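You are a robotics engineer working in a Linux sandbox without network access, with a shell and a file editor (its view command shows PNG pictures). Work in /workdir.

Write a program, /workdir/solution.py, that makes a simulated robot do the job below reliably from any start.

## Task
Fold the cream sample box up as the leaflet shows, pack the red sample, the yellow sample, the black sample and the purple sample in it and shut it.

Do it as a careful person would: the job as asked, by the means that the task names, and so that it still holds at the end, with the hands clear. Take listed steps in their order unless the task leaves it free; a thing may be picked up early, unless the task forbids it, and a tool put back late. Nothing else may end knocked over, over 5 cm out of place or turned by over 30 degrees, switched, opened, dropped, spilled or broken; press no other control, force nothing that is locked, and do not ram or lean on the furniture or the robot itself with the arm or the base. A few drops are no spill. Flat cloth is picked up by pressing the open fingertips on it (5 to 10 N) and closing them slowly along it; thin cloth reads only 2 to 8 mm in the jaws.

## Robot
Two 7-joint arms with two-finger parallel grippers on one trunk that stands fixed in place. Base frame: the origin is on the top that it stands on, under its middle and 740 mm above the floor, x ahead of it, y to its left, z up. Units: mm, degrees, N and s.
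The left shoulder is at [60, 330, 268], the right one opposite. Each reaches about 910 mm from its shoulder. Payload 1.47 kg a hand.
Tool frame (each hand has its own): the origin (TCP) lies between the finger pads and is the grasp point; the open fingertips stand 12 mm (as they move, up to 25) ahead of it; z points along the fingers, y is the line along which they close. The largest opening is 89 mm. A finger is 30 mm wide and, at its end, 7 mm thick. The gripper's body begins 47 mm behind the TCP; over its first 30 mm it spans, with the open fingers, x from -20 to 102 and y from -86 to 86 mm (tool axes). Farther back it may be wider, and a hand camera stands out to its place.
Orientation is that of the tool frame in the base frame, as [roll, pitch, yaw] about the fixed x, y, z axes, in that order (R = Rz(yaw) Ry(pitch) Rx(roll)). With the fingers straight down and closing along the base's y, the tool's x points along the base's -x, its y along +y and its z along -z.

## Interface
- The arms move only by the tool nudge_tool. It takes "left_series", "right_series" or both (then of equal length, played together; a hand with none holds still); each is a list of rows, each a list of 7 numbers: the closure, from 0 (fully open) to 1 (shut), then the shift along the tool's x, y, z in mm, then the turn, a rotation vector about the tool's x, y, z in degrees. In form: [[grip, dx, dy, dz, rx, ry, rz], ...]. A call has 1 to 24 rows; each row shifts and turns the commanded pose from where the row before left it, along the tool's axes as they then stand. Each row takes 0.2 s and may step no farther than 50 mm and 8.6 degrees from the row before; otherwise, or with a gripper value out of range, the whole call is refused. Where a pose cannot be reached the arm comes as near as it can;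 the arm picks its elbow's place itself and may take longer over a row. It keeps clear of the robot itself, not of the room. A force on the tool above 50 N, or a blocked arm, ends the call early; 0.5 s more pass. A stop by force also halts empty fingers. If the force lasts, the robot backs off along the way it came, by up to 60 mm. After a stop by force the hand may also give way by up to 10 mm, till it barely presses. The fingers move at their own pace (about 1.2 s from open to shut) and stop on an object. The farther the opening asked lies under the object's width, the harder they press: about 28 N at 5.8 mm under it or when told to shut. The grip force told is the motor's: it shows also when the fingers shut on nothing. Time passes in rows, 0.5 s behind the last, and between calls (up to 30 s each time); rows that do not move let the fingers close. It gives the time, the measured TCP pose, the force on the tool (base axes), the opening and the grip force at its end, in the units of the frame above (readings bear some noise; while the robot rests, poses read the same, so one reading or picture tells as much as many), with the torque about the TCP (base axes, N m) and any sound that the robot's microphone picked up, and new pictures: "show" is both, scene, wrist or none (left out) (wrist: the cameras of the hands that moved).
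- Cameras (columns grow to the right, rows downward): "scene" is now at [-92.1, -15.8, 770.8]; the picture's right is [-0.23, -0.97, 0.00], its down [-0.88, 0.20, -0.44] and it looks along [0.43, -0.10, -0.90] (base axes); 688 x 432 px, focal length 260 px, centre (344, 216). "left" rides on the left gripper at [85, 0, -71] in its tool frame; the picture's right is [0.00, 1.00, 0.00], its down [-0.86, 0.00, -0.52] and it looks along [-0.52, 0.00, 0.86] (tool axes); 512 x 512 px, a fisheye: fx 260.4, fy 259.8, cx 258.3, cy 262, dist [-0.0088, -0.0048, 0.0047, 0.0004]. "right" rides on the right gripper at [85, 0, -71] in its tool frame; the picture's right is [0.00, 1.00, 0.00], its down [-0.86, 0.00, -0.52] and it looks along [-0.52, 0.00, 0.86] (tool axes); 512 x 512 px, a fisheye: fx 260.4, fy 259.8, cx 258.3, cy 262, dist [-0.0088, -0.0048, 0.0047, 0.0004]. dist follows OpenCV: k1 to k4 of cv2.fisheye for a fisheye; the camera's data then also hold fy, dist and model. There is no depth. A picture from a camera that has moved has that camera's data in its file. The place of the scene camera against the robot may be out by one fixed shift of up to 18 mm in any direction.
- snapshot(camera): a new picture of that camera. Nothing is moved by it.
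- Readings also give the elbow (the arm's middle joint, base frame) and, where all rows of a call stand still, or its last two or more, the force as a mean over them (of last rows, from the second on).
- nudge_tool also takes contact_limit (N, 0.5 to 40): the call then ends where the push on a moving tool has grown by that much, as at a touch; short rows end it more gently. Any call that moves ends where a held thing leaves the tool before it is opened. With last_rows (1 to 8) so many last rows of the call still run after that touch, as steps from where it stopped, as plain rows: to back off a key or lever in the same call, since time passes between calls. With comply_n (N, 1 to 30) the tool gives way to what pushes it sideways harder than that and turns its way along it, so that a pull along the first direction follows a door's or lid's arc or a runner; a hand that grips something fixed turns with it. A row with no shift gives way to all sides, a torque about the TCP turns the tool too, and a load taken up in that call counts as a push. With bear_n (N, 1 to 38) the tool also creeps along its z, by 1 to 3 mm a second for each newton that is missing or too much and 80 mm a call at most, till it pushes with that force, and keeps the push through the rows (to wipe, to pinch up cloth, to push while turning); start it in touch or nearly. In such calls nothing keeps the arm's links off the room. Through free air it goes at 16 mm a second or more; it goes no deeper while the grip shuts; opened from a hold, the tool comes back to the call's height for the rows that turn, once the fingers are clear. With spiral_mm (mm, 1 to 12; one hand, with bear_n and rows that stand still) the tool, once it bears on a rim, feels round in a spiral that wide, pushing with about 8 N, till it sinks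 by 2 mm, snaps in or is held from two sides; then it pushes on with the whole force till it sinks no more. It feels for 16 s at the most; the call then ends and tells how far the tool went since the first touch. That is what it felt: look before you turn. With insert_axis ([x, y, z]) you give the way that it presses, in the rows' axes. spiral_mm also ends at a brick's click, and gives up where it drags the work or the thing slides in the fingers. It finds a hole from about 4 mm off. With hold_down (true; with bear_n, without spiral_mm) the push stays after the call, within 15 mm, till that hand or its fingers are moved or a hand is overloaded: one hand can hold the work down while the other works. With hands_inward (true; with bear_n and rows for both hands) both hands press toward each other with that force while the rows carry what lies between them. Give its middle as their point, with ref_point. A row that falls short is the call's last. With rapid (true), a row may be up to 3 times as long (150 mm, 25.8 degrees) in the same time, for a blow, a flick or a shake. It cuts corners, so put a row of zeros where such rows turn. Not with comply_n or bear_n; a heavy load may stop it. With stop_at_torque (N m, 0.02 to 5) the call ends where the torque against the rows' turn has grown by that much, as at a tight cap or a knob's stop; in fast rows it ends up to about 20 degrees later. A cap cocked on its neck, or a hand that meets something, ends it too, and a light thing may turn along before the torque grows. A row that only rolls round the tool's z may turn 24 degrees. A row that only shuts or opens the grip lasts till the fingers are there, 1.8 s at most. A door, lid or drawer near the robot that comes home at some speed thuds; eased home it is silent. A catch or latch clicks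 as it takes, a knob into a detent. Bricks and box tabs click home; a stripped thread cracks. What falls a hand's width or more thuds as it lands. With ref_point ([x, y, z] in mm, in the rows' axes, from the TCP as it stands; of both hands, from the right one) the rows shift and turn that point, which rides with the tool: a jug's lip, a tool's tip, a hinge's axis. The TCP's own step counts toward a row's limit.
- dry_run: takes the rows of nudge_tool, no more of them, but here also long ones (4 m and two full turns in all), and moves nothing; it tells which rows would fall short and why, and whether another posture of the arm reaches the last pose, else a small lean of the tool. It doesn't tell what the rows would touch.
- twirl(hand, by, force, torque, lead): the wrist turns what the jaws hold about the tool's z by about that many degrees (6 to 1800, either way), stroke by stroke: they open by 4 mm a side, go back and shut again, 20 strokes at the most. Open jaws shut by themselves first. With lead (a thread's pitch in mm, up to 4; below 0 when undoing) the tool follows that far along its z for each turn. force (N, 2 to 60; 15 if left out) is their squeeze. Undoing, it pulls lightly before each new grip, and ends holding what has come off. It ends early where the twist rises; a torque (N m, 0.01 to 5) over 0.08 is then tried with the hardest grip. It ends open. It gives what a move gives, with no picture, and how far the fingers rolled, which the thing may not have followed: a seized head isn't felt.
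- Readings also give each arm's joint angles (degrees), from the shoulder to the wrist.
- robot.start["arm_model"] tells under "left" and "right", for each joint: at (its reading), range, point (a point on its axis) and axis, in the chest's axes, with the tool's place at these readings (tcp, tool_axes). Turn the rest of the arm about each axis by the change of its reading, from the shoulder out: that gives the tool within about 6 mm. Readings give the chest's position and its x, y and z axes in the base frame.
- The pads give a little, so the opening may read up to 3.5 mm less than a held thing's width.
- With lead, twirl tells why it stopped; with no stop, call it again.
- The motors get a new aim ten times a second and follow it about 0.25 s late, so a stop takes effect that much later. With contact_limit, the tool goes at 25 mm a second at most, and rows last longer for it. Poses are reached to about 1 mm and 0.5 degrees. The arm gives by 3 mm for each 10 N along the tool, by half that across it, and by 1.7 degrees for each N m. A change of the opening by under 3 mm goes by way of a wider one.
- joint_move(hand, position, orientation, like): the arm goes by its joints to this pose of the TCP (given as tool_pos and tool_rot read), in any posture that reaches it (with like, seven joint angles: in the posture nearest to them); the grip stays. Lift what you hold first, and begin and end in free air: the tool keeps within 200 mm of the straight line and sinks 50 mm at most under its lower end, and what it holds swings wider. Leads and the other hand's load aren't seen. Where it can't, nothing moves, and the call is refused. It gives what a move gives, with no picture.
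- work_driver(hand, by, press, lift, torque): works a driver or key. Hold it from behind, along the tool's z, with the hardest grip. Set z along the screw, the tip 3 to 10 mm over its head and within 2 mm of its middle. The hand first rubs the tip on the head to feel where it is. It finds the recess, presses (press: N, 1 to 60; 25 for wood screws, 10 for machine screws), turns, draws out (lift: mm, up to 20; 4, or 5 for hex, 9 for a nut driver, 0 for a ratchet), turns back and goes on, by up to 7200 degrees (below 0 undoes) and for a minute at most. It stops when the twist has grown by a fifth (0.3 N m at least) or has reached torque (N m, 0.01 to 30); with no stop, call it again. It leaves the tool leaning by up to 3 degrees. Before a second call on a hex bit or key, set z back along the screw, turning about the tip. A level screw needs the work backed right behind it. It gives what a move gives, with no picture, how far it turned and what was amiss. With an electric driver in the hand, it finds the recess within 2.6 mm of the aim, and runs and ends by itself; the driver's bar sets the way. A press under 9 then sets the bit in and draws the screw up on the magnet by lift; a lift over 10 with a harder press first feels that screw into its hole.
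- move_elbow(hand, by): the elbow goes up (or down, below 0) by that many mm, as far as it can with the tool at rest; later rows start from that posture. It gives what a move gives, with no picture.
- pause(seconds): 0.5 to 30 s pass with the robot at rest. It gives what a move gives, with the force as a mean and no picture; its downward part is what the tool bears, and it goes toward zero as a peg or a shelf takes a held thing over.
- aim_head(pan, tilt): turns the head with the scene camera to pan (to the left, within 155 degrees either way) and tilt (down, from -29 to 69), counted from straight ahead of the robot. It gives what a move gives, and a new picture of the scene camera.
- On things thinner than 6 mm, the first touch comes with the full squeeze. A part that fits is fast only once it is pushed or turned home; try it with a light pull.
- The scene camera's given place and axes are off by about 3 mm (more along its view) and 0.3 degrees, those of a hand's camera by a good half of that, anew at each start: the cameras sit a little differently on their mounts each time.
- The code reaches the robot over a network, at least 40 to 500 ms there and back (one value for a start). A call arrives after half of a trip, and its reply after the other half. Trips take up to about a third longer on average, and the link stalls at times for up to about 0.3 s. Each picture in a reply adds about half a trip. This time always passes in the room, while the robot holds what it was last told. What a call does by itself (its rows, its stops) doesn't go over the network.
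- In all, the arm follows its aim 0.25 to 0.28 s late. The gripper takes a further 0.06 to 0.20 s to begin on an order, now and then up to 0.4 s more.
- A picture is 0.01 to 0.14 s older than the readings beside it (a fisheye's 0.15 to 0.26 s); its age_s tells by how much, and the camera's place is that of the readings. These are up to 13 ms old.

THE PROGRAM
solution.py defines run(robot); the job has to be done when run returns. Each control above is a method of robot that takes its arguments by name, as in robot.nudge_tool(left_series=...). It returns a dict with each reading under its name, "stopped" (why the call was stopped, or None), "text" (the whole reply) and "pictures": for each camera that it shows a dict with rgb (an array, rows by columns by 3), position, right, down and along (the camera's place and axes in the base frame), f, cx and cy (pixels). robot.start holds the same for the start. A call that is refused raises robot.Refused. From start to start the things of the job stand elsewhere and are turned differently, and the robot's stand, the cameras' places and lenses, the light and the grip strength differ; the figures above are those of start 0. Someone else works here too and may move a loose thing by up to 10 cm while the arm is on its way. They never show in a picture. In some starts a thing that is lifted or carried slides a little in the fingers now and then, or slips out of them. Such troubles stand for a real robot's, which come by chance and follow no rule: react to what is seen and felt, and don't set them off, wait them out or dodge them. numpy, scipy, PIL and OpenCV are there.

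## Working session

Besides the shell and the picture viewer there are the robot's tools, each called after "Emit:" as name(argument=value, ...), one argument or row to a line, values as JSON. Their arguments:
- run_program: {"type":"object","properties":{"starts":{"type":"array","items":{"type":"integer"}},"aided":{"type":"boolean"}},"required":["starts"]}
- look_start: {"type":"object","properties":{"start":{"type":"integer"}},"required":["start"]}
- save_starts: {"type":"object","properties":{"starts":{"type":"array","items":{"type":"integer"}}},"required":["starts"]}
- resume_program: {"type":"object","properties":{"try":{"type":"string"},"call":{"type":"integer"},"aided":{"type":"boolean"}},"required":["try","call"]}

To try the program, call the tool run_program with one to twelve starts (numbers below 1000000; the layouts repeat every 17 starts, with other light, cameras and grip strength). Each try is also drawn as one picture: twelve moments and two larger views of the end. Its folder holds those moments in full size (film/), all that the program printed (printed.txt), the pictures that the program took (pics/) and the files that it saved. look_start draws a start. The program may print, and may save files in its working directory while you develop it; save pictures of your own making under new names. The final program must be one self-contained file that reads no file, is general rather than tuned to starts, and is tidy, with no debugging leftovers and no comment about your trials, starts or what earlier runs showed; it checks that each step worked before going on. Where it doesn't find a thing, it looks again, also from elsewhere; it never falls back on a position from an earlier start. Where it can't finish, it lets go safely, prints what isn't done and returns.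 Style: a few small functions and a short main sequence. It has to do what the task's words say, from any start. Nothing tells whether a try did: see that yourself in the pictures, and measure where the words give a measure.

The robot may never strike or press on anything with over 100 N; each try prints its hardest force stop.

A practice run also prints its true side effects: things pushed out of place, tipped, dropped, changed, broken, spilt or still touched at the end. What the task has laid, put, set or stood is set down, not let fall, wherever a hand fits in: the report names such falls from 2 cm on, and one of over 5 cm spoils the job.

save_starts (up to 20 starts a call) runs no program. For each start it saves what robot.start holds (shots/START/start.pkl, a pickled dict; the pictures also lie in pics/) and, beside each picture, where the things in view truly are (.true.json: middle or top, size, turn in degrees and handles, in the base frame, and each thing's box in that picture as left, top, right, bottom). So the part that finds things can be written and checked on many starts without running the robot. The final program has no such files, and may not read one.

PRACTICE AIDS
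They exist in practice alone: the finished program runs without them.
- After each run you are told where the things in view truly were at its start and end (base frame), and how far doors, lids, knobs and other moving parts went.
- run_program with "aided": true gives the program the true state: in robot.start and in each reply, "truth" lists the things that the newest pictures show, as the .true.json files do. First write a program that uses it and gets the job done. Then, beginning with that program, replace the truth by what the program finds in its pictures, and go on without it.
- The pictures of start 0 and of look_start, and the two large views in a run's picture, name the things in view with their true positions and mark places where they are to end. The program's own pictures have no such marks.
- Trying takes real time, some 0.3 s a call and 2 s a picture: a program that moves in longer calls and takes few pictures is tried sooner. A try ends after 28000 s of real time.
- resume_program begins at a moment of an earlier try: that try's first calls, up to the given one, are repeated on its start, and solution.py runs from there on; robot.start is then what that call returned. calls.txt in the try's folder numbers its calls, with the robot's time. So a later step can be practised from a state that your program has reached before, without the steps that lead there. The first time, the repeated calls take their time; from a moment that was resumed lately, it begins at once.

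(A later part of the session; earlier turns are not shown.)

```bash
cd /workdir; wc -l src/*.py; cat src/a_geometry.py src/c_hands.py
```

```text
  145 src/a_geometry.py
  179 src/b_vision.py
  232 src/c_hands.py
  275 src/d_folding.py
  102 src/e_packing.py
  151 src/f_planning.py
  181 src/g_job.py
 1265 total
"""Folds the cream sample box, packs the four samples in it and shuts it.

Lengths are mm and angles degrees. The box frame lies under the middle of the base panel,
with x to the right, y toward the lid and z up.
"""
import re
from collections import Counter, namedtuple
from contextlib import suppress
from functools import partial

import cv2
import numpy as np
from scipy import ndimage
from scipy.spatial.transform import Rotation

X, Y, Z = np.eye(3)


# ---------------------------------------------------------------- geometry

def unit(v):
    return np.asarray(v, float) / np.linalg.norm(v)


def cs(angle):
    return np.array([np.cos(np.radians(angle)), np.sin(np.radians(angle))])


def wrap(angle):
    return (angle + 180) % 360 - 180


def pose(rotation, position):
    m = np.eye(4)
    m[:3, :3], m[:3, 3] = rotation, position
    return m


def turn(axis, angle):
    return cv2.Rodrigues(np.radians(angle) * np.asarray(axis, float))[0]


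def placed(place):
    """The frame of a place (x, y, yaw) on the table, or of each of many."""
    x, y, yaw = np.moveaxis(place, -1, 0)
    (c, s), o = cs(yaw), 0 * x
    return np.moveaxis([[c, -s, o, x], [s, c, o, y], [o, o, o + 1, o], [o, o, o, o + 1]], (0, 1), (-2, -1))


def carry(m, points):
    return np.asarray(points) @ m[:3, :3].T + m[:3, 3]


def heading(v):
    return np.degrees(np.arctan2(v[..., 1], v[..., 0]))


def axes(along, across):
    z = unit(along)
    x = unit(across - z * np.dot(across, z))
    return np.column_stack([x, np.cross(z, x), z])


def project(cam, points):
    x, y, z = ((points - cam['position']) @ np.array([cam['right'], cam['down'], cam['along']]).T).T
    if cam.get('model') == 'fisheye':
        r = np.hypot(x, y) + 1e-9
        a = np.minimum(np.arctan2(r, z), 1.5)
        scale = a * np.polyval([*cam['dist'][::-1], 1], a * a) / r
    else:
        scale = 1 / np.maximum(z, 1e-3)
    return np.column_stack([cam['cx'] + cam['f'] * x * scale, cam['cy'] + cam.get('fy', cam['f']) * y * scale])


def corrected(cam, offset):
    """A camera's data after a shift and a turn along its own axes."""
    own = np.column_stack([cam['right'], cam['down'], cam['along']])
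    right, down, along = (own @ turn(offset[3:], 1)).T
    return {**cam, 'position': cam['position'] + own @ offset[:3], 'right': right, 'down': down, 'along': along}


def shadow(eye, points, height=0.0):
    """Where the rays from the eye through the points meet a level plane."""
    rays = points - eye
    return (eye + rays * ((height - eye[2]) / np.minimum(rays[..., 2:], -1e-3)))[..., :2]


# ---------------------------------------------------------------- the blank

def both_halves(half):
    return half + [(-x, y) for x, y in half[::-1]]


def blank():
    """name: (parent, point on the hinge, direction away from the hinge, outline), lying flat."""
    panels = {
        'base': (None, (0, 0), Y, both_halves([(87.5, -66.5), (87.5, 66.5)])),
        'front wall': ('base', (0, -66.5), -Y, both_halves([(87.7, -111.5), (87.7, -66.5)])),
        'wall top': ('front wall', (0, -111.5), -Y, both_halves([(83, -118.3), (83, -111.5)])),
        'inner wall': ('wall top', (0, -118.3), -Y, both_halves([(81, -163), (83.7, -118.3)])),
        'back wall': ('base', (0, 66.5), Y, both_halves([(87, 66.5), (87, 111.6)])),
        'lid': ('back wall', (0, 111.6), Y, both_halves([(82, 111.6), (82, 234.1)])),
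        'flap': ('lid', (0, 234.1), Y, both_halves([(77, 234.1), (66, 271.6)])),
    }
    for s in (1, -1):
        for name, parent, hinge, out, outline in (
                ('side', 'base', (86.5, 0), s * X, [(86.5, -64), (131.3, -64), (131.3, 64), (86.5, 64)]),
                ('front ear', ('side', s), (110, -63.2), -Y,
                 [(89, -122.2), (119.5, -122.2), (129.7, -102), (129.7, -63.2), (89, -63.2)]),
                ('back ear', ('side', s), (110, 63.2), Y,
                 [(89, 63.2), (129.7, 63.2), (129.7, 97), (119.5, 115.8), (89, 115.8)]),
                ('wing', 'lid', (82, 188), s * X,
                 [(82, 117.5), (94, 121.5), (106, 134.5), (119.2, 158.5), (119.2, 214), (82, 228.3)])):
            panels[name, s] = (parent, (s * hinge[0], hinge[1]), out, [(s * x, y) for x, y in outline][::s])
    return {name: (parent, np.array([*hinge, 1.5]), out, np.array([(x, y, 1.5) for x, y in outline]))
            for name, (parent, hinge, out, outline) in panels.items()}


PANELS = blank()
FRONT = ('front wall', 'wall top', 'inner wall')


def panel_frames(place, folds):
    frames = {None: placed(place)}
    for name, (parent, hinge, out, _) in PANELS.items():
        r = turn((out[1], -out[0], 0), folds.get(name, 0))
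        frames[name] = frames[parent] @ pose(r, hinge - r @ hinge)
    return frames


def outlines(place, folds):
    frames = panel_frames(place, folds)
    return [carry(frames[name], panel[3]) for name, panel in PANELS.items()]


def rim_marks(outline):
    """Evenly spread points on an outline, with the direction of the edge at each."""
    marks = []
    for a, b in zip(outline, np.roll(outline, -1, 0)):
        n = int(np.linalg.norm(b - a) / 6)
        marks += [(a + (b - a) * k / n, unit(b - a)) for k in range(1, n)]
    return np.array(marks).transpose(1, 0, 2)


RIMS = {name: rim_marks(panel[3]) for name, panel in PANELS.items()}


# ---------------------------------------------------------------- the hands

WRIST = 250    # how far behind the TCP the wrist's middle lies
HOME = (400, 0)    # where a hand waits, from its shoulder


class Trouble(Exception):
    """Something went otherwise than it should."""


class Lost(Trouble):
    """A thing is not where it should be."""


class Spot(namedtuple('Spot', 'tool grip')):
    """A pose of the tool with a closure of the fingers."""

    def shifted(self, by):
        return Spot(pose(self.tool[:3, :3], self.tool[:3, 3] + by), self.grip)

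    def at_height(self, z):
        return self.shifted((z - self.tool[2, 3]) * Z)

    def within(self, frame):
        return Spot(frame @ self.tool, self.grip)

    def row_to(self, other):
        spin = Rotation.from_matrix(self.tool[:3, :3].T @ other.tool[:3, :3]).as_rotvec(degrees=True)
        return np.array([other.grip, *(other.tool - self.tool)[:3, 3] @ self.tool[:3, :3], *spin])

    def spread(self, path, step):
        """The path from here, as spots that are one row apart."""
        spots = []
        for a, b in zip([self, *path], path):
            row = a.row_to(b)
            count = int(max(np.linalg.norm(row[1:4]) / step, np.linalg.norm(row[4:]) / 8) - 1e-3) + 1
            spots += [Spot(a.tool @ pose(turn(row[4:], share), share * row[1:4]), np.interp(share, [0, 1], [a.grip, b.grip]))
                      for share in np.arange(1, count + 1) / count]
        return spots


def splay(gap):
    return np.arcsin((gap / 2 - 8) / 55)


def closure(gap):
    return float(np.clip((40.15 - np.degrees(splay(gap))) / 48.7, 0, 1)) if gap > 0 else 1.0


def finger(point, along=-Z, camera=Y, gap=0, touch=(0, 0)):
    """The spot that brings the fingers' end to a point; touch is the place across that end."""
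    r = axes(along, np.asarray(camera, float))
    return Spot(pose(r, point - r @ [*touch, 55 * np.cos(splay(gap)) - 30]), closure(gap))


class Hand:
    def __init__(self, arms, name, side):
        self.arms, self.name, self.side = arms, name, side
        self.shoulder = np.add(arms.reply['arm_model'][name]['point'][0], arms.reply['chest position'])[:2]
        self.aim, self.holding, self.anchor = Spot(self.tool(), 0.0), False, None

    def reading(self, what):
        return np.array(self.arms.reply[f'{self.name}_{what}'])

    def tool(self):
        rotation = Rotation.from_euler('xyz', self.reading('tool_rot'), degrees=True).as_matrix()
        return pose(rotation, self.reading('tool_pos'))

    def tip(self):
        return carry(self.tool(), 24 * Z)

    def here(self):
        return self.arms.local(Spot(self.tool(), self.aim.grip))

    def force(self):
        return self.reading('force') @ self.arms.frame[:3, :3]

    def posture(self, tools):
        """For poses of the tool: the wrist as seen from the shoulder, and the camera's roll from that line."""
        wrist = tools[..., :2, 3] - WRIST * tools[..., :2, 2] - self.shoulder
        return wrist, wrap(heading(tools[..., :2, 0]) - heading(wrist))

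    def rows(self, spots):
        rows = [a.row_to(b).tolist() for a, b in zip([self.aim, *spots], spots)]
        self.aim, self.anchor = spots[-1], None
        return {self.name + '_series': rows}

    def go(self, *path, **options):
        self.arms.move({self: path}, **options)

    def touch(self, spot):
        """Goes slowly toward a spot, till it is there or meets something."""
        with suppress(Trouble):
            self.go(spot, step=2, contact_limit=4)

    def insist(self, spot):
        """Goes on beyond a spot by as much as the arm has given way there."""
        self.go(spot.shifted((spot.tool - self.here().tool)[:3, 3]), step=3)

    def bear(self, spot, force):
        """Shifts the aim from a spot till the fingers meet this force, and gives that shift."""
        outward = unit([*self.tip()[:2] - self.shoulder, 0]) @ self.arms.frame[:3, :3]
        shift, missing, sink, gain = np.zeros(3), force, 0.12, 1
        for tries in range(9):
            give = np.diag([0.33, 0.33, sink]) + 0.14 * np.outer(Z, outward) + 0.4 * sink * np.outer(outward, Z)    # mm per N
            step = gain * give @ missing
            shift -= step / max(1, step[2] / 3.2)
            self.go(spot.shifted(shift), step=2)
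            before, missing, past = missing, force - self.force(), (spot.tool - self.here().tool)[:3, 3]
            if past @ unit(force) > 12:
                raise Trouble('the fingers meet nothing')
            if np.linalg.norm(missing) < 3 + tries / 3:
                break
            if missing @ before < -0.3 * before @ before:
                gain /= 2
            sink = np.clip(-(past + shift)[2] / max(self.force()[2], 8), 0.1, 0.4)
        return shift

    def press(self, spot, force):
        """Holds the box down at a spot, with a slight push toward the other hand."""
        self.go(spot.shifted(6 * Z), step=30)
        self.bear(spot, force * (Z - 0.2 * unit(spot.tool[:3, 2] * [1, 1, 0])))
        self.anchor = self.tip()

    def open_to(self, gap, holding=False):
        self.holding = False
        self.go(self.arms.local(Spot(self.aim.tool, closure(gap))))
        self.holding = holding
        return self.reading('finger_gap')

    def swing(self, start, end):
        """Spots between two that lean alike, in an arc round the shoulder and with the wrist within its range."""
        tools = self.arms.frame @ [start.tool, end.tool]
        wrists, rolls = self.posture(tools)
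        sweep, reaches = wrap(np.diff(heading(wrists))[0]), np.linalg.norm(wrists, axis=1)
        for share in np.linspace(0, 1, 25):
            r = turn(Z, share * (sweep + rolls[1] - rolls[0])) @ tools[0, :3, :3]
            wrist = np.interp(share, [0, 1], reaches) * cs(heading(wrists[0]) + share * sweep)
            yield self.arms.local(Spot(pose(r, [*self.shoulder + wrist + WRIST * r[:2, 2], start.tool[2, 3]]), start.grip))

    def jump(self, spot, like=None):
        """Goes by the joints, into the posture with the wrist untwisted and the elbow up and clear of the walls."""
        goal = spot.within(self.arms.frame)
        wrist, roll = self.posture(goal.tool)
        inward = -self.side * heading(wrist)
        swivel = np.clip(inward + 20, 0, 55) * np.interp(np.linalg.norm(wrist), [400, 520], [1, 0])
        like = [inward - swivel, -10, swivel, 140, 0, 55, self.side * roll] if like is None else like
        if np.linalg.norm(self.aim.row_to(goal)[1:]) > 1:
            self.arms.call('joint_move', hand=self.name, position=goal.tool[:3, 3].tolist(), like=np.array(like).tolist(),
                           orientation=Rotation.from_matrix(goal.tool[:3, :3]).as_euler('xyz', degrees=True).tolist())
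            self.aim = Spot(goal.tool, self.aim.grip)
        if goal.grip != self.aim.grip:
            self.arms.call('nudge_tool', **self.rows([goal]))

    def home(self):
        return self.arms.local(Spot(finger((*self.shoulder + HOME, 300), camera=X).tool, self.aim.grip))

    def face_front(self):
        """Turns an arm that points far out to the side round its base, so that no part of it rises meanwhile."""
        by = self.side * heading(self.posture(self.tool())[0]) - 15
        if by > 20:
            about = placed([*self.shoulder, -self.side * by]) @ placed([*-self.shoulder, 0])
            self.jump(self.arms.local(self.aim.within(about)), self.reading('joint angles') + by * np.eye(7)[0])


class Arms:
    """Both hands. Spots are given in the frame of the box's place."""

    def __init__(self, robot):
        self.robot, self.reply, self.place, self.clicked = robot, robot.start, np.array([250.0, 0, 0]), False
        self.hands = (Hand(self, 'left', 1), Hand(self, 'right', -1))

    @property
    def frame(self):
        return placed(self.place)

    def local(self, spot):
        return spot.within(np.linalg.inv(self.frame))

    def call(self, control, **arguments):
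        """Uses a control. The box's place follows a hand that holds it down, since the arms give."""
        self.reply = getattr(self.robot, control)(**arguments)
        self.clicked |= bool(re.search('heard.*click', self.reply['text']))
        for hand in self.hands:
            if hand.anchor is not None:
                self.place, hand.anchor = self.place + (hand.tip() - hand.anchor) * [1, 1, 0], hand.tip()
            short = f'{hand.name} hand out of reach' in self.reply['text']
            if self.reply['stopped'] or short or ('bear_n' in arguments and hand.name + '_series' in arguments):
                hand.aim = Spot(hand.tool(), hand.aim.grip)
        if self.reply['stopped']:
            raise Trouble(self.reply['stopped'])

    def move(self, paths, step=40, **options):
        """Takes hands along their paths. Card that slides from between open fingers stops the robot, but not the move."""
        ahead = {hand: [spot.within(self.frame) for spot in path] for hand, path in paths.items()}
        still = {hand: [self.local(hand.aim)] for hand in self.hands if hand not in paths}
        for _ in range(9):
            if not any(ahead.values()):
                return
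            ahead = {hand: hand.aim.spread(path, step) for hand, path in ahead.items()}
            count, series = min(24, max(map(len, ahead.values()))), {}
            for hand, spots in ahead.items():
                series |= hand.rows((spots + (spots[-1:] or [hand.aim]) * count)[:count])
            try:
                self.call('nudge_tool', **series, **options)
            except Trouble as stop:
                slid = re.search(r'row (\d+).*left the tool', str(stop))
                if not slid or any(hand.holding for hand in paths):
                    raise
                count = int(slid[1]) - 1
                self.move(still, step=2)
            ahead = {hand: spots[count:] for hand, spots in ahead.items()}
        raise Trouble('the arm cannot follow its path')

    def wait(self, seconds):
        self.call('pause', seconds=seconds)

    def jump(self, spots):
        """Brings each hand to its spot; a hand with none goes out of the way. Hands that bar each other first part."""
        def in_turn(spots):
            goals = {hand: spots.get(hand) or hand.home() for hand in self.hands}
            for hand in sorted(goals, key=lambda h: h.side * (h.tool() - goals[h].within(self.frame).tool)[1, 3]):
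                hand.jump(goals[hand])

        try:
            in_turn(spots)
        except self.robot.Refused:
            self.move({hand: [hand.here().shifted(40 * hand.side * self.frame[1, :3])] for hand in self.hands})
            in_turn({})
            in_turn(spots)
```

```bash
cd /workdir; cat src/d_folding.py src/e_packing.py
```

```text
# ---------------------------------------------------------------- folding

# A way gives the spots that each hand must reach, what the hands then do, and the worker if only one will do.
Way = namedtuple('Way', 'holder worker act hand', defaults=[None])
# A step's outcomes are the angles that it may leave its creases at, first those of success.
Step = namedtuple('Step', 'title ways outcomes')
SIDES = {1: 'right', -1: 'left'}


def holds(point, away, lean=0.2):
    """The spots at which a hand can hold the card down at a point while it leans away from the other hand."""
    spots = [finger((*point, 3), -Z - lean * away, camera) for camera in (away, np.cross(away, Z), np.cross(Z, away))]
    return [spot.shifted(abs(spot.tool[2, :2]) @ [15, 4] * Z) for spot in spots]


def edge_finger(name):
    """A panel's length, and the spot with the shut fingers' narrow side at (out, up) from its crease."""
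    _, hinge, out, outline = PANELS[name]
    return ((outline - hinge) @ out).max(), lambda a, b: finger(hinge + a * out + b * Z, camera=out, touch=(-15, 0))


def start_edge(hand, name):
    """Bends a flat panel up by friction on its edge, so that it stays off the table."""
    (length, at), out = edge_finger(name), PANELS[name][2]
    for _ in range(3):
        hand.go(at(length + 6, 5))
        hand.go(at(length + 4, -1), step=2)
        shift = hand.bear(at(length, -1.5), 12 * out + 3 * Z)
        hand.go(*(at(*(length + shift @ out) * cs(a) + [0, shift[2] - 1.5]) for a in range(3, 40, 3)), step=6)
        lifted = np.linalg.norm(hand.force()) > 1.5
        hand.go(at(length + 4, 0.6 * length), step=12)
        if lifted:
            return
    raise Trouble('the edge slips off the fingers')


def fold_up(job, holder, worker, hold, name, over):
    """Folds a panel up from the table, and beyond upright, since it springs back."""
    holder.press(hold, 28)
    job.look(worker)
    length, at = edge_finger(name)
    if job.folds.get(name, 0) < 20:
        start_edge(worker, name)

    def under(a, clear=1.5):
        return at(*(length - np.interp(a, [0, 30, 70], [5, 6, 12])) * cs(a) + clear * cs(a - 90))

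    worker.go(at(length + 4, 0.6 * length), at(length + 4, 0), step=20)
    worker.go(*map(under, (3, 6, 10, 15, 21, 28, 36, 45, 55, 66, 78, *range(90, over, 12))), under(over, 0.5), step=8)
    job.wait(1)
    worker.insist(under(over, 0.5))
    job.wait(3.5)
    worker.go(*(under(a, 3) for a in np.linspace(over, 0.6 * over - 15, 5)[1:]), at(0.8 * length, length + 20), step=20)


def folding_up(title, name, over, success, point, away):
    length, at = edge_finger(name)
    return Step(title, [Way([hold], [at(length + 10, 0), at(12 - length, 12)],
                            partial(fold_up, hold=hold, name=name, over=over))
                        for hold in holds(point, away)], [success, {name: 35}, {name: 0}])


def ear_finger(side, end, camera, angle):
    """The spot at which the shut fingers have swung an ear in by this angle."""
    c, s = cs(angle)
    normal = np.array([side * c, end * s, 0])
    point = [side * (86.5 - 38 * s), end * (63.2 + 38 * c), 13] + normal * (abs(normal) @ [8, 15, 0] + 1.5)
    return finger(point, -Z - 0.2 * side * X, camera)


def swing_ear(job, holder, worker, hold, at, over, righting):
    holder.press(hold, 16)
    job.look(worker)
    worker.go(at(-65).shifted(45 * Z), at(-65), step=25)
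    worker.go(*map(at, np.linspace(-65, over, 16)[1:]), step=14)
    job.wait(4)
    worker.go(*map(at, np.linspace(over, 60, 5)[1:]), at(60).shifted(50 * Z), *righting[:2], step=25)
    worker.go(*righting[1:3], step=6)
    worker.go(righting[1], step=10)


def folding_ear(side, end):
    """An ear's step. Swinging it in bends the side out, so the fingers end by pushing that upright."""
    (name, over), ways = (('front ear', side), 155) if end < 0 else (('back ear', side), 151), []
    for camera in (Y, -Y):
        at = partial(ear_finger, side, end, camera)
        righting = [finger((side * x, 25 * end, z), -Z - 0.2 * side * X, camera)
                    for x, z in ((112, 63), (112, 35), (92, 35))]
        ways += [Way([hold], [at(-65), at(20), at(110)], partial(swing_ear, hold=hold, at=at, over=over, righting=righting))
                 for hold in holds((-45 * side, -28 * end), -side * X)]
    return Step(f'{SIDES[side]} {name[0]}', ways, [{name: angle} for angle in (90, -20)])


def front_pad(camera, x, point, tilt, gap, pad=1):
    """The spot with the end of the outer pad (or with pad -1 the inner one) at (out, up) from the front crease."""
    return finger((x, -66.5 - point[0], 1.5 + point[1]), (0, *cs(tilt - 90)), camera, gap, (0, pad * camera[0] * gap / 2))


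def start_inner_wall(hand, at):
    """Bends the inner wall up by its edge with the outer pad, while the inner one keeps the wall top down."""
    arc = ((4, 0.5, 0.5), (8, 1, -2.5), (14, 1.5, -3), (20, 2, -2), (28, 2, 0), (36, 2, 2), (45, 2, 4), (55, 1.5, 6), (65, 1, 7))
    hand.go(at((103, 60), 2, 50), at((103, 14), 2, 50), step=20)
    hand.go(at((103, 2), 2, 50), at((103, -1.5), 4, 50), step=6)
    _, inward, up = hand.bear(at((94.5, -1), 4, 50), 4 * Z - 9.5 * Y)
    for part in (arc[:3], arc[3:6], arc[6:]):
        hand.go(*(at((48.5, up - 0.8) + (46 - inward - depth) * cs(a), tilt, 50) for a, depth, tilt in part), step=9)
    lifted = np.linalg.norm(hand.force()) > 1.5
    hand.go(at((80, 42), 7, 50), at((100, 30), 7, 50), step=20)
    if not lifted:
        raise Trouble('the edge slips off the fingers')


def raise_front(job, hand, at):
    """Stands the inner wall up between the open fingers, grips it, and draws the front wall up by it."""
    hand.go(at((100, 30), 7, 50), at((102, 1), 7, 50), step=15)
    hand.go(*(at(point, 7, 50) for point in ((95, 1), (90, 2), (86.5, 10), (82, 17))), step=6)
    hand.go(*(at(point, 7, 50) for point in ((77, 22), (70, 26), (64, 27.5), (56.5, 26.5))), step=10)
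    hand.go(at((53, 22), 4, 25), *[at((51, 22), 0, 0)] * 3, step=10)
    hand.holding = True
    if hand.reading('finger_gap') < 0.8:
        raise Trouble('the inner wall is not between the fingers')
    hand.go(*(at(45 * cs(a) + 6.8 * cs(20 + a * 5 / 6) + 19 * cs(90 + tilt) - [1.5 * cs(a)[0], 0], -tilt, 0)
              for a, tilt in zip(np.linspace(8, 92, 9), np.linspace(0, 12, 9))), step=10)
    job.wait(2)
    hand.holding = False
    hand.go(at((30, 75), 0, 40), at((50, 80), 7, 50), at((50, 115), 7, 50), step=15)


def roll_front(hand, at, bend):
    """Rolls the inner wall, now bent by this angle, over and down with the inner pad, and nips the double wall."""
    def on_inner(wall, top, inner, along, clear):
        return 45 * cs(wall) + 6.8 * cs(wall + top) + along * cs(wall + inner) + clear * cs(wall + inner - 90)

    def closing(inner, along, tilt):
        point = on_inner(88, 42, inner, along, 1.5)
        return at(point, tilt, (3.1 - point[0]) / cs(tilt)[0], -1)

    stations = [(45, 15, bend, 36, 12), (45, 15, bend, 36, 5), (65, 20, bend + 10, 36, 5), (85, 25, bend + 20, 37, 5)]
    hand.go(at((62, 110), 15, 50, -1), at(on_inner(*stations[0]), 15, 50, -1), step=20)
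    hand.go(*(at(on_inner(*station), 15, 50, -1) for station in stations), step=8)
    stations = [(78, 40, 15), (90, 40, 15), (105, 40, 12), (120, 39, 9), (135, 39, 6), (148, 39, 3)]
    hand.go(*(closing(*station) for station in stations if station[0] > bend + 20), step=6)
    hand.go(*(at((3.1, up), 0, gap) for up, gap in ((12, 28), (7.5, 27), (6.5, 23), (6.5, 18), (6.5, 13))), step=2)
    hand.open_to(3)


def latch_front(job, presser, pincher, top):
    """Presses the double wall down while the other hand nips it, till the tabs click into their slots."""
    presser.go(presser.here().at_height(95), top.shifted(14 * Z), step=30)
    for loose, firm in ((9, 5.5), (9, 3), (11, 7)):
        pincher.open_to(loose)
        presser.press(top, 30)
        if not job.clicked:
            pincher.open_to(firm)
            presser.go(presser.here().shifted(2 * Z), step=0.6)
        if job.clicked:
            return


def fold_front(job, holder, worker, hold, top, camera, x):
    """Makes the double front wall. Unless it has latched, it springs back far enough to be seen."""
    holder.press(hold, 28)
    job.look(worker)
    job.clicked = False
    if not job.folds.get('front wall'):
        start_inner_wall(worker, partial(front_pad, camera, 0))
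        raise_front(job, worker, partial(front_pad, camera, 0))
    with suppress(Trouble):
        roll_front(worker, partial(front_pad, camera, x), max(40, job.folds.get('wall top', 0) + job.folds.get('inner wall', 0)))
        latch_front(job, holder, worker, top)
    holder.go(holder.here().shifted(-75 * holder.here().tool[:3, 2]), step=15)
    worker.open_to(80)


def folding_front():
    ways = []
    for camera, side in ((X, 1), (X, -1), (-X, 1), (-X, -1)):
        for outlook in (Y, -side * X):
            hold = next(spot for spot in holds((0, 44), Y, 0.45) if spot.tool[:3, 0] @ outlook > 0.5)
            top = next(spot for spot in holds((-68 * side, -60), -side * X, 0.45)
                       if spot.tool[:3, 0] @ outlook > 0.5).shifted(48 * Z)
            ways.append(Way([hold, top], [front_pad(camera, 0, (103, 0), 4, 50), front_pad(camera, 60 * side, (3, 8), 0, 13)],
                            partial(fold_front, hold=hold, top=top, camera=camera, x=60 * side)))
    outcomes = ((89, 87, 93), (50, 30, 72), (50, 8, 71), (47, 5, 27), (0, 3, 20), (0, 0, 0))
    return Step('front wall', ways, [dict(zip(FRONT, angles)) for angles in outcomes])


def wing_finger(side, angle, gap=0, back=0):
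    """The spot that grips a wing of the lid when the back wall is raised by this angle."""
    slant = 50 + 0.82 * angle
    point = [66.5, 1.5] + (112 - angle / 50) * cs(angle) + 18 * cs(angle + 90) + back * cs(slant)
    return finger((82.3 * side, *point), (0, *-cs(slant)), (0, *cs(slant - 90)), gap)


def raise_back(job, holder, worker, hold, at):
    holder.press(hold, 18)
    job.look(worker)
    worker.go(at(0, 28, 70), at(0, 28), step=20)
    if worker.open_to(0, holding=True) < 0.5:
        raise Trouble('the wing is not between the fingers')
    worker.go(*map(at, np.linspace(0, 91, 14)[1:]), step=18)
    job.wait(3)
    worker.go(at(80), at(68), at(58), at(48), step=25)
    worker.open_to(28)
    worker.go(at(48, 28, 60), step=20)


def folding_back():
    fingers = {side: partial(wing_finger, side) for side in (1, -1)}
    return Step('back wall', [Way([hold], [at(0, 28, 70), at(0), at(45), at(91)], partial(raise_back, hold=hold, at=at))
                              for side, at in fingers.items() for hold in holds((-30 * side, -16), -side * X, 0.25)],
                [{'back wall': angle} for angle in (42, 15, 0)])


def folding_stages():
    """The leaflet's steps; those of one stage may come in any order."""
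    return [[folding_up(f'{SIDES[s]} side', ('side', s), 151, {('side', s): 88, ('front ear', s): -20, ('back ear', s): -20},
                        (-40 * s, 0), -s * X) for s in SIDES],
            [folding_ear(s, -1) for s in SIDES],
            [folding_front()],
            [folding_ear(s, 1) for s in SIDES],
            [folding_up('lid flap', 'flap', 101, {'flap': 58}, (0, 148), -Y)]
            + [folding_up(f'{SIDES[s]} lid wing', ('wing', s), 155, {('wing', s): 90}, (-35 * s, 185), -s * X) for s in SIDES],
            [folding_back()]]


def front_finger(point, lean):
    return finger((0, *point), (0, *cs(lean - 90)), -Y, touch=(-15, 0))


def lid_finger(wall, lid, along, lean, below=0):
    """The spot with the shut fingers on the lid's outside, for these slopes of the back wall and the lid."""
    point = [66.5, 1.5 - below] + 45.1 * cs(wall) + along * cs(lid) + 1.5 * cs(lid - 90)
    return finger((0, *point), (0, *cs(-lean - 90)), Y, touch=(-15, 0))


def shut_lid(job, front, back):
    """One hand backs the box and then tucks the flap in; the other swings the lid over and presses it down."""
    def on_lid(slope, below=5):
        return lid_finger(90, slope, 20, 180 - slope, below)

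    def on_flap(slope, flap, depth):
        return front_finger([66.5, 46.5] + 122.5 * cs(slope) + 20 * cs(slope + flap)
                            + (1.5 - depth) * cs(slope + flap - 90), 12)

    front.go(front_finger((-78, 70), 28), front_finger((-74, 25), 28), step=25)
    front.go(front_finger((-68.5, 25), 28), step=4)
    back.go(lid_finger(33, 31, 124, 0, -60), lid_finger(33, 31, 124, 0, 18), step=30)
    back.go(*(lid_finger(wall, lid, 124, 0, 18) for wall, lid in ((42, 44), (50, 55), (60, 70), (68, 85))),
            *(lid_finger(*s) for s in ((70, 92, 60, 5), (80, 110, 60, 5), (88, 125, 50, 10), (90, 138, 35, 18), (90, 148, 25, 24))),
            step=10)
    back.go(on_lid(154, 0), on_lid(154), step=2.5)
    front.go(front_finger((-95, 40), 28), front_finger((-95, 90), 20), on_flap(154, 58, -14), step=20)
    front.go(on_flap(155, 58, 0), step=6)
    for slope, flap, depth in ((156, 72, 1), (157, 87, 2), (158, 100, 3), (162, 98, 3), (165, 96, 3), (167, 94, 3)):
        job.move({front: [on_flap(slope, flap, depth)], back: [on_lid(slope)]}, step=3)
    front.go(on_flap(167, 95, -10).shifted(3 * Z), step=4)
    back.go(*map(on_lid, np.linspace(167, 183, 9)[1:]), step=2)
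    press = holds((0, -38), -Y, 0.4)[0].shifted(45 * Z)
    front.go(front.here().shifted(45 * Z), press.shifted(40 * Z), press.shifted(20 * Z), step=15)
    front.bear(press, 12 * Z)
    job.wait(4)
    ajar = front.here().tool[2, 3] - press.tool[2, 3]
    job.move({back: [on_lid(180, -25)], front: [press.shifted(20 * Z)]}, step=4)
    if ajar > 3:
        raise Trouble('the lid does not go down')


def shutting():
    way = Way([front_finger((-80, 25), 28), front_finger((-55, 60), 12)],
              [lid_finger(33, 31, 124, 0, 18), lid_finger(90, 154, 20, 26), lid_finger(90, 183, 20, -3)], shut_lid)
    return Step('lid', [way], [dict(zip(('back wall', 'lid', 'flap'), angles))
                               for angles in ((88, 93, 86), (88, 70, 70), (50, 50, 60), (45, 25, 58), (42, 0, 58))])


# ---------------------------------------------------------------- packing

SLOTS = {'red': (-35, 28), 'yellow': (35, 28), 'black': (-35, -24), 'purple': (35, -24)}    # the samples' places in the box
BOARD, FLOOR = 8, 3    # the heights of the sample board and of the box's floor


def sample_fit(view, colour):
    """For each cell of the map, how well a picture shows the sample there, and how well on the board."""
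    red, blue, light = view.tint[..., 0], view.tint[..., 1], view.light
    glaze = {'red': (red > 0.65) & (abs(blue) < 0.3),
             'yellow': (blue < -0.55) & (abs(red - 0.4) < 0.2),
             'purple': (blue > 0.28) & (red > 0.33),
             'black': (light < -0.8) & (abs(red - 0.22) < 0.18) & (abs(blue) < 0.2)}[colour]
    wood = (abs(red - 0.4) < 0.08) & (abs(blue + 0.3) < 0.17)
    pixels = project(view.cam, MAP_POINTS + 24 * Z).reshape(*MAP_SHAPE, 2)
    radius = CELL * np.hypot(*np.indices((27, 27)) - 13)

    def share(mask, inner, outer):
        ring = np.float32((radius >= inner) & (radius <= outer))
        return cv2.filter2D(sample(np.float32(mask), pixels), -1, ring / ring.sum())

    fit = np.maximum(share(glaze, 8, 20) - 2 * share(glaze, 25, 34) - 0.2, 0)
    fit *= share(wood + view.card + view.table > 0, 25, 39) > 0.45
    return fit.ravel(), (fit * share(wood, 25, 39)).ravel()


def sight_sample(views, colour, near=None):
    """The place of a sample's foot, or None."""
    fit, on_board = np.sum([sample_fit(view, colour) for view in views], axis=0)
    if near is not None:
        fit *= np.linalg.norm(MAP_POINTS - near, axis=1) < 130
    k = np.argmax(fit + 3 * on_board * (fit > 0))
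    if fit[k] > 0.15:
        return MAP_POINTS[k] + (BOARD if on_board[k] > 0.3 * fit[k] else FLOOR) * Z


def round_sample(foot, lean, yaw, gap):
    """The spot with the fingers on either side of a sample."""
    r = turn(Z, yaw) @ turn(X, lean)
    return finger(foot + (3 + 15 * abs(r[2, 1])) * Z, r @ -Z, r @ -Y, gap)


def clear_over(job, spot):
    """The spot, raised so that the hand and a sample in it pass over the other samples and the box."""
    rim = job.rim()
    away = np.linalg.norm(rim[:, :2] - (spot.tool[:2, 3] + 20 * spot.tool[:2, 2]), axis=1)
    return spot.shifted(max((rim[:, 2] + 8 - np.interp(away, [55, 85, 130, 160], [0, 55, 55, 200])).max(), 38) * Z)


def pack(job, hand, colour, lean, yaw):
    """Carries a sample to its slot, low over the table, and sets it down there."""
    def grasp():
        return job.local(round_sample(job.samples[colour], lean, yaw, 64))

    try:
        hand.jump(grasp().at_height(job.ceiling()))
    except job.robot.Refused:
        hand.go(*hand.swing(hand.here(), grasp()))
    hand.go(clear_over(job, grasp()).shifted(30 * Z), step=25)
    if job.find_sample(hand, colour) > 25:
        raise Trouble('the sample has moved')
    hand.go(grasp().shifted(30 * Z), step=20)
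    hand.go(grasp(), step=10)
    if hand.open_to(37, holding=True) < 38:
        raise Trouble('the sample is not between the fingers')
    start = Spot(grasp().shifted(-job.samples[colour][2] * Z).tool, hand.aim.grip)
    end = Spot(round_sample(np.array([*SLOTS[colour], 0]), lean, 0, 64).tool, hand.aim.grip)
    hand.go(*(clear_over(job, spot) for spot in hand.swing(start, end)), step=25)
    job.look(hand)
    hand.go(clear_over(job, end), end.shifted(12 * Z), step=15)
    if hand.reading('finger_gap') < 38:
        raise Trouble('the sample has slipped out')
    hand.touch(end.shifted((FLOOR - 1) * Z))
    hand.open_to(58)
    job.samples[colour] = carry(job.frame, [*SLOTS[colour], FLOOR])
    hand.go(clear_over(job, hand.here()).shifted(30 * Z), step=20)
    if job.find_sample(hand, colour) > 12:
        raise Trouble('the sample is not in its slot')


def packing(job, colour):
    """The step that packs a sample, by the grasps that have most room where it now stands."""
    foot, grasps = job.samples[colour], []
    walls = carry(job.frame, job.rim())
    walls = walls[walls[:, 2] > 15, :2]
    for hand in job.hands:
        for lean in (0, -20, 20):
            yaws = job.place[2] + np.arange(0, 360, 15)
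            frames, spot = placed(np.array([(*foot[:2], yaw) for yaw in yaws])), round_sample(BOARD * Z, lean, 0, 64)
            rooms = hand_room(hand, spot, frames)[0]
            for side in (36, -36):
                tips = frames[:, None, :2, 3] + side * frames[:, None, :2, 0]
                rooms = np.minimum(rooms, 5 * (np.linalg.norm(tips - walls, axis=2).min(1, initial=99) - 14))
            best = np.argmax(rooms)
            grasps.append((rooms[best] - abs(lean) / 2, hand, lean, yaws[best]))
    enough = min(max(room for room, *_ in grasps) - 5, 0)
    ways = [Way([], [round_sample(np.array([*SLOTS[colour], FLOOR]), lean, 0, 64)],
                partial(pack, colour=colour, lean=lean, yaw=yaw), hand)
            for room, hand, lean, yaw in grasps if room >= enough]
    return Step(f'{colour} sample', ways, [])
```

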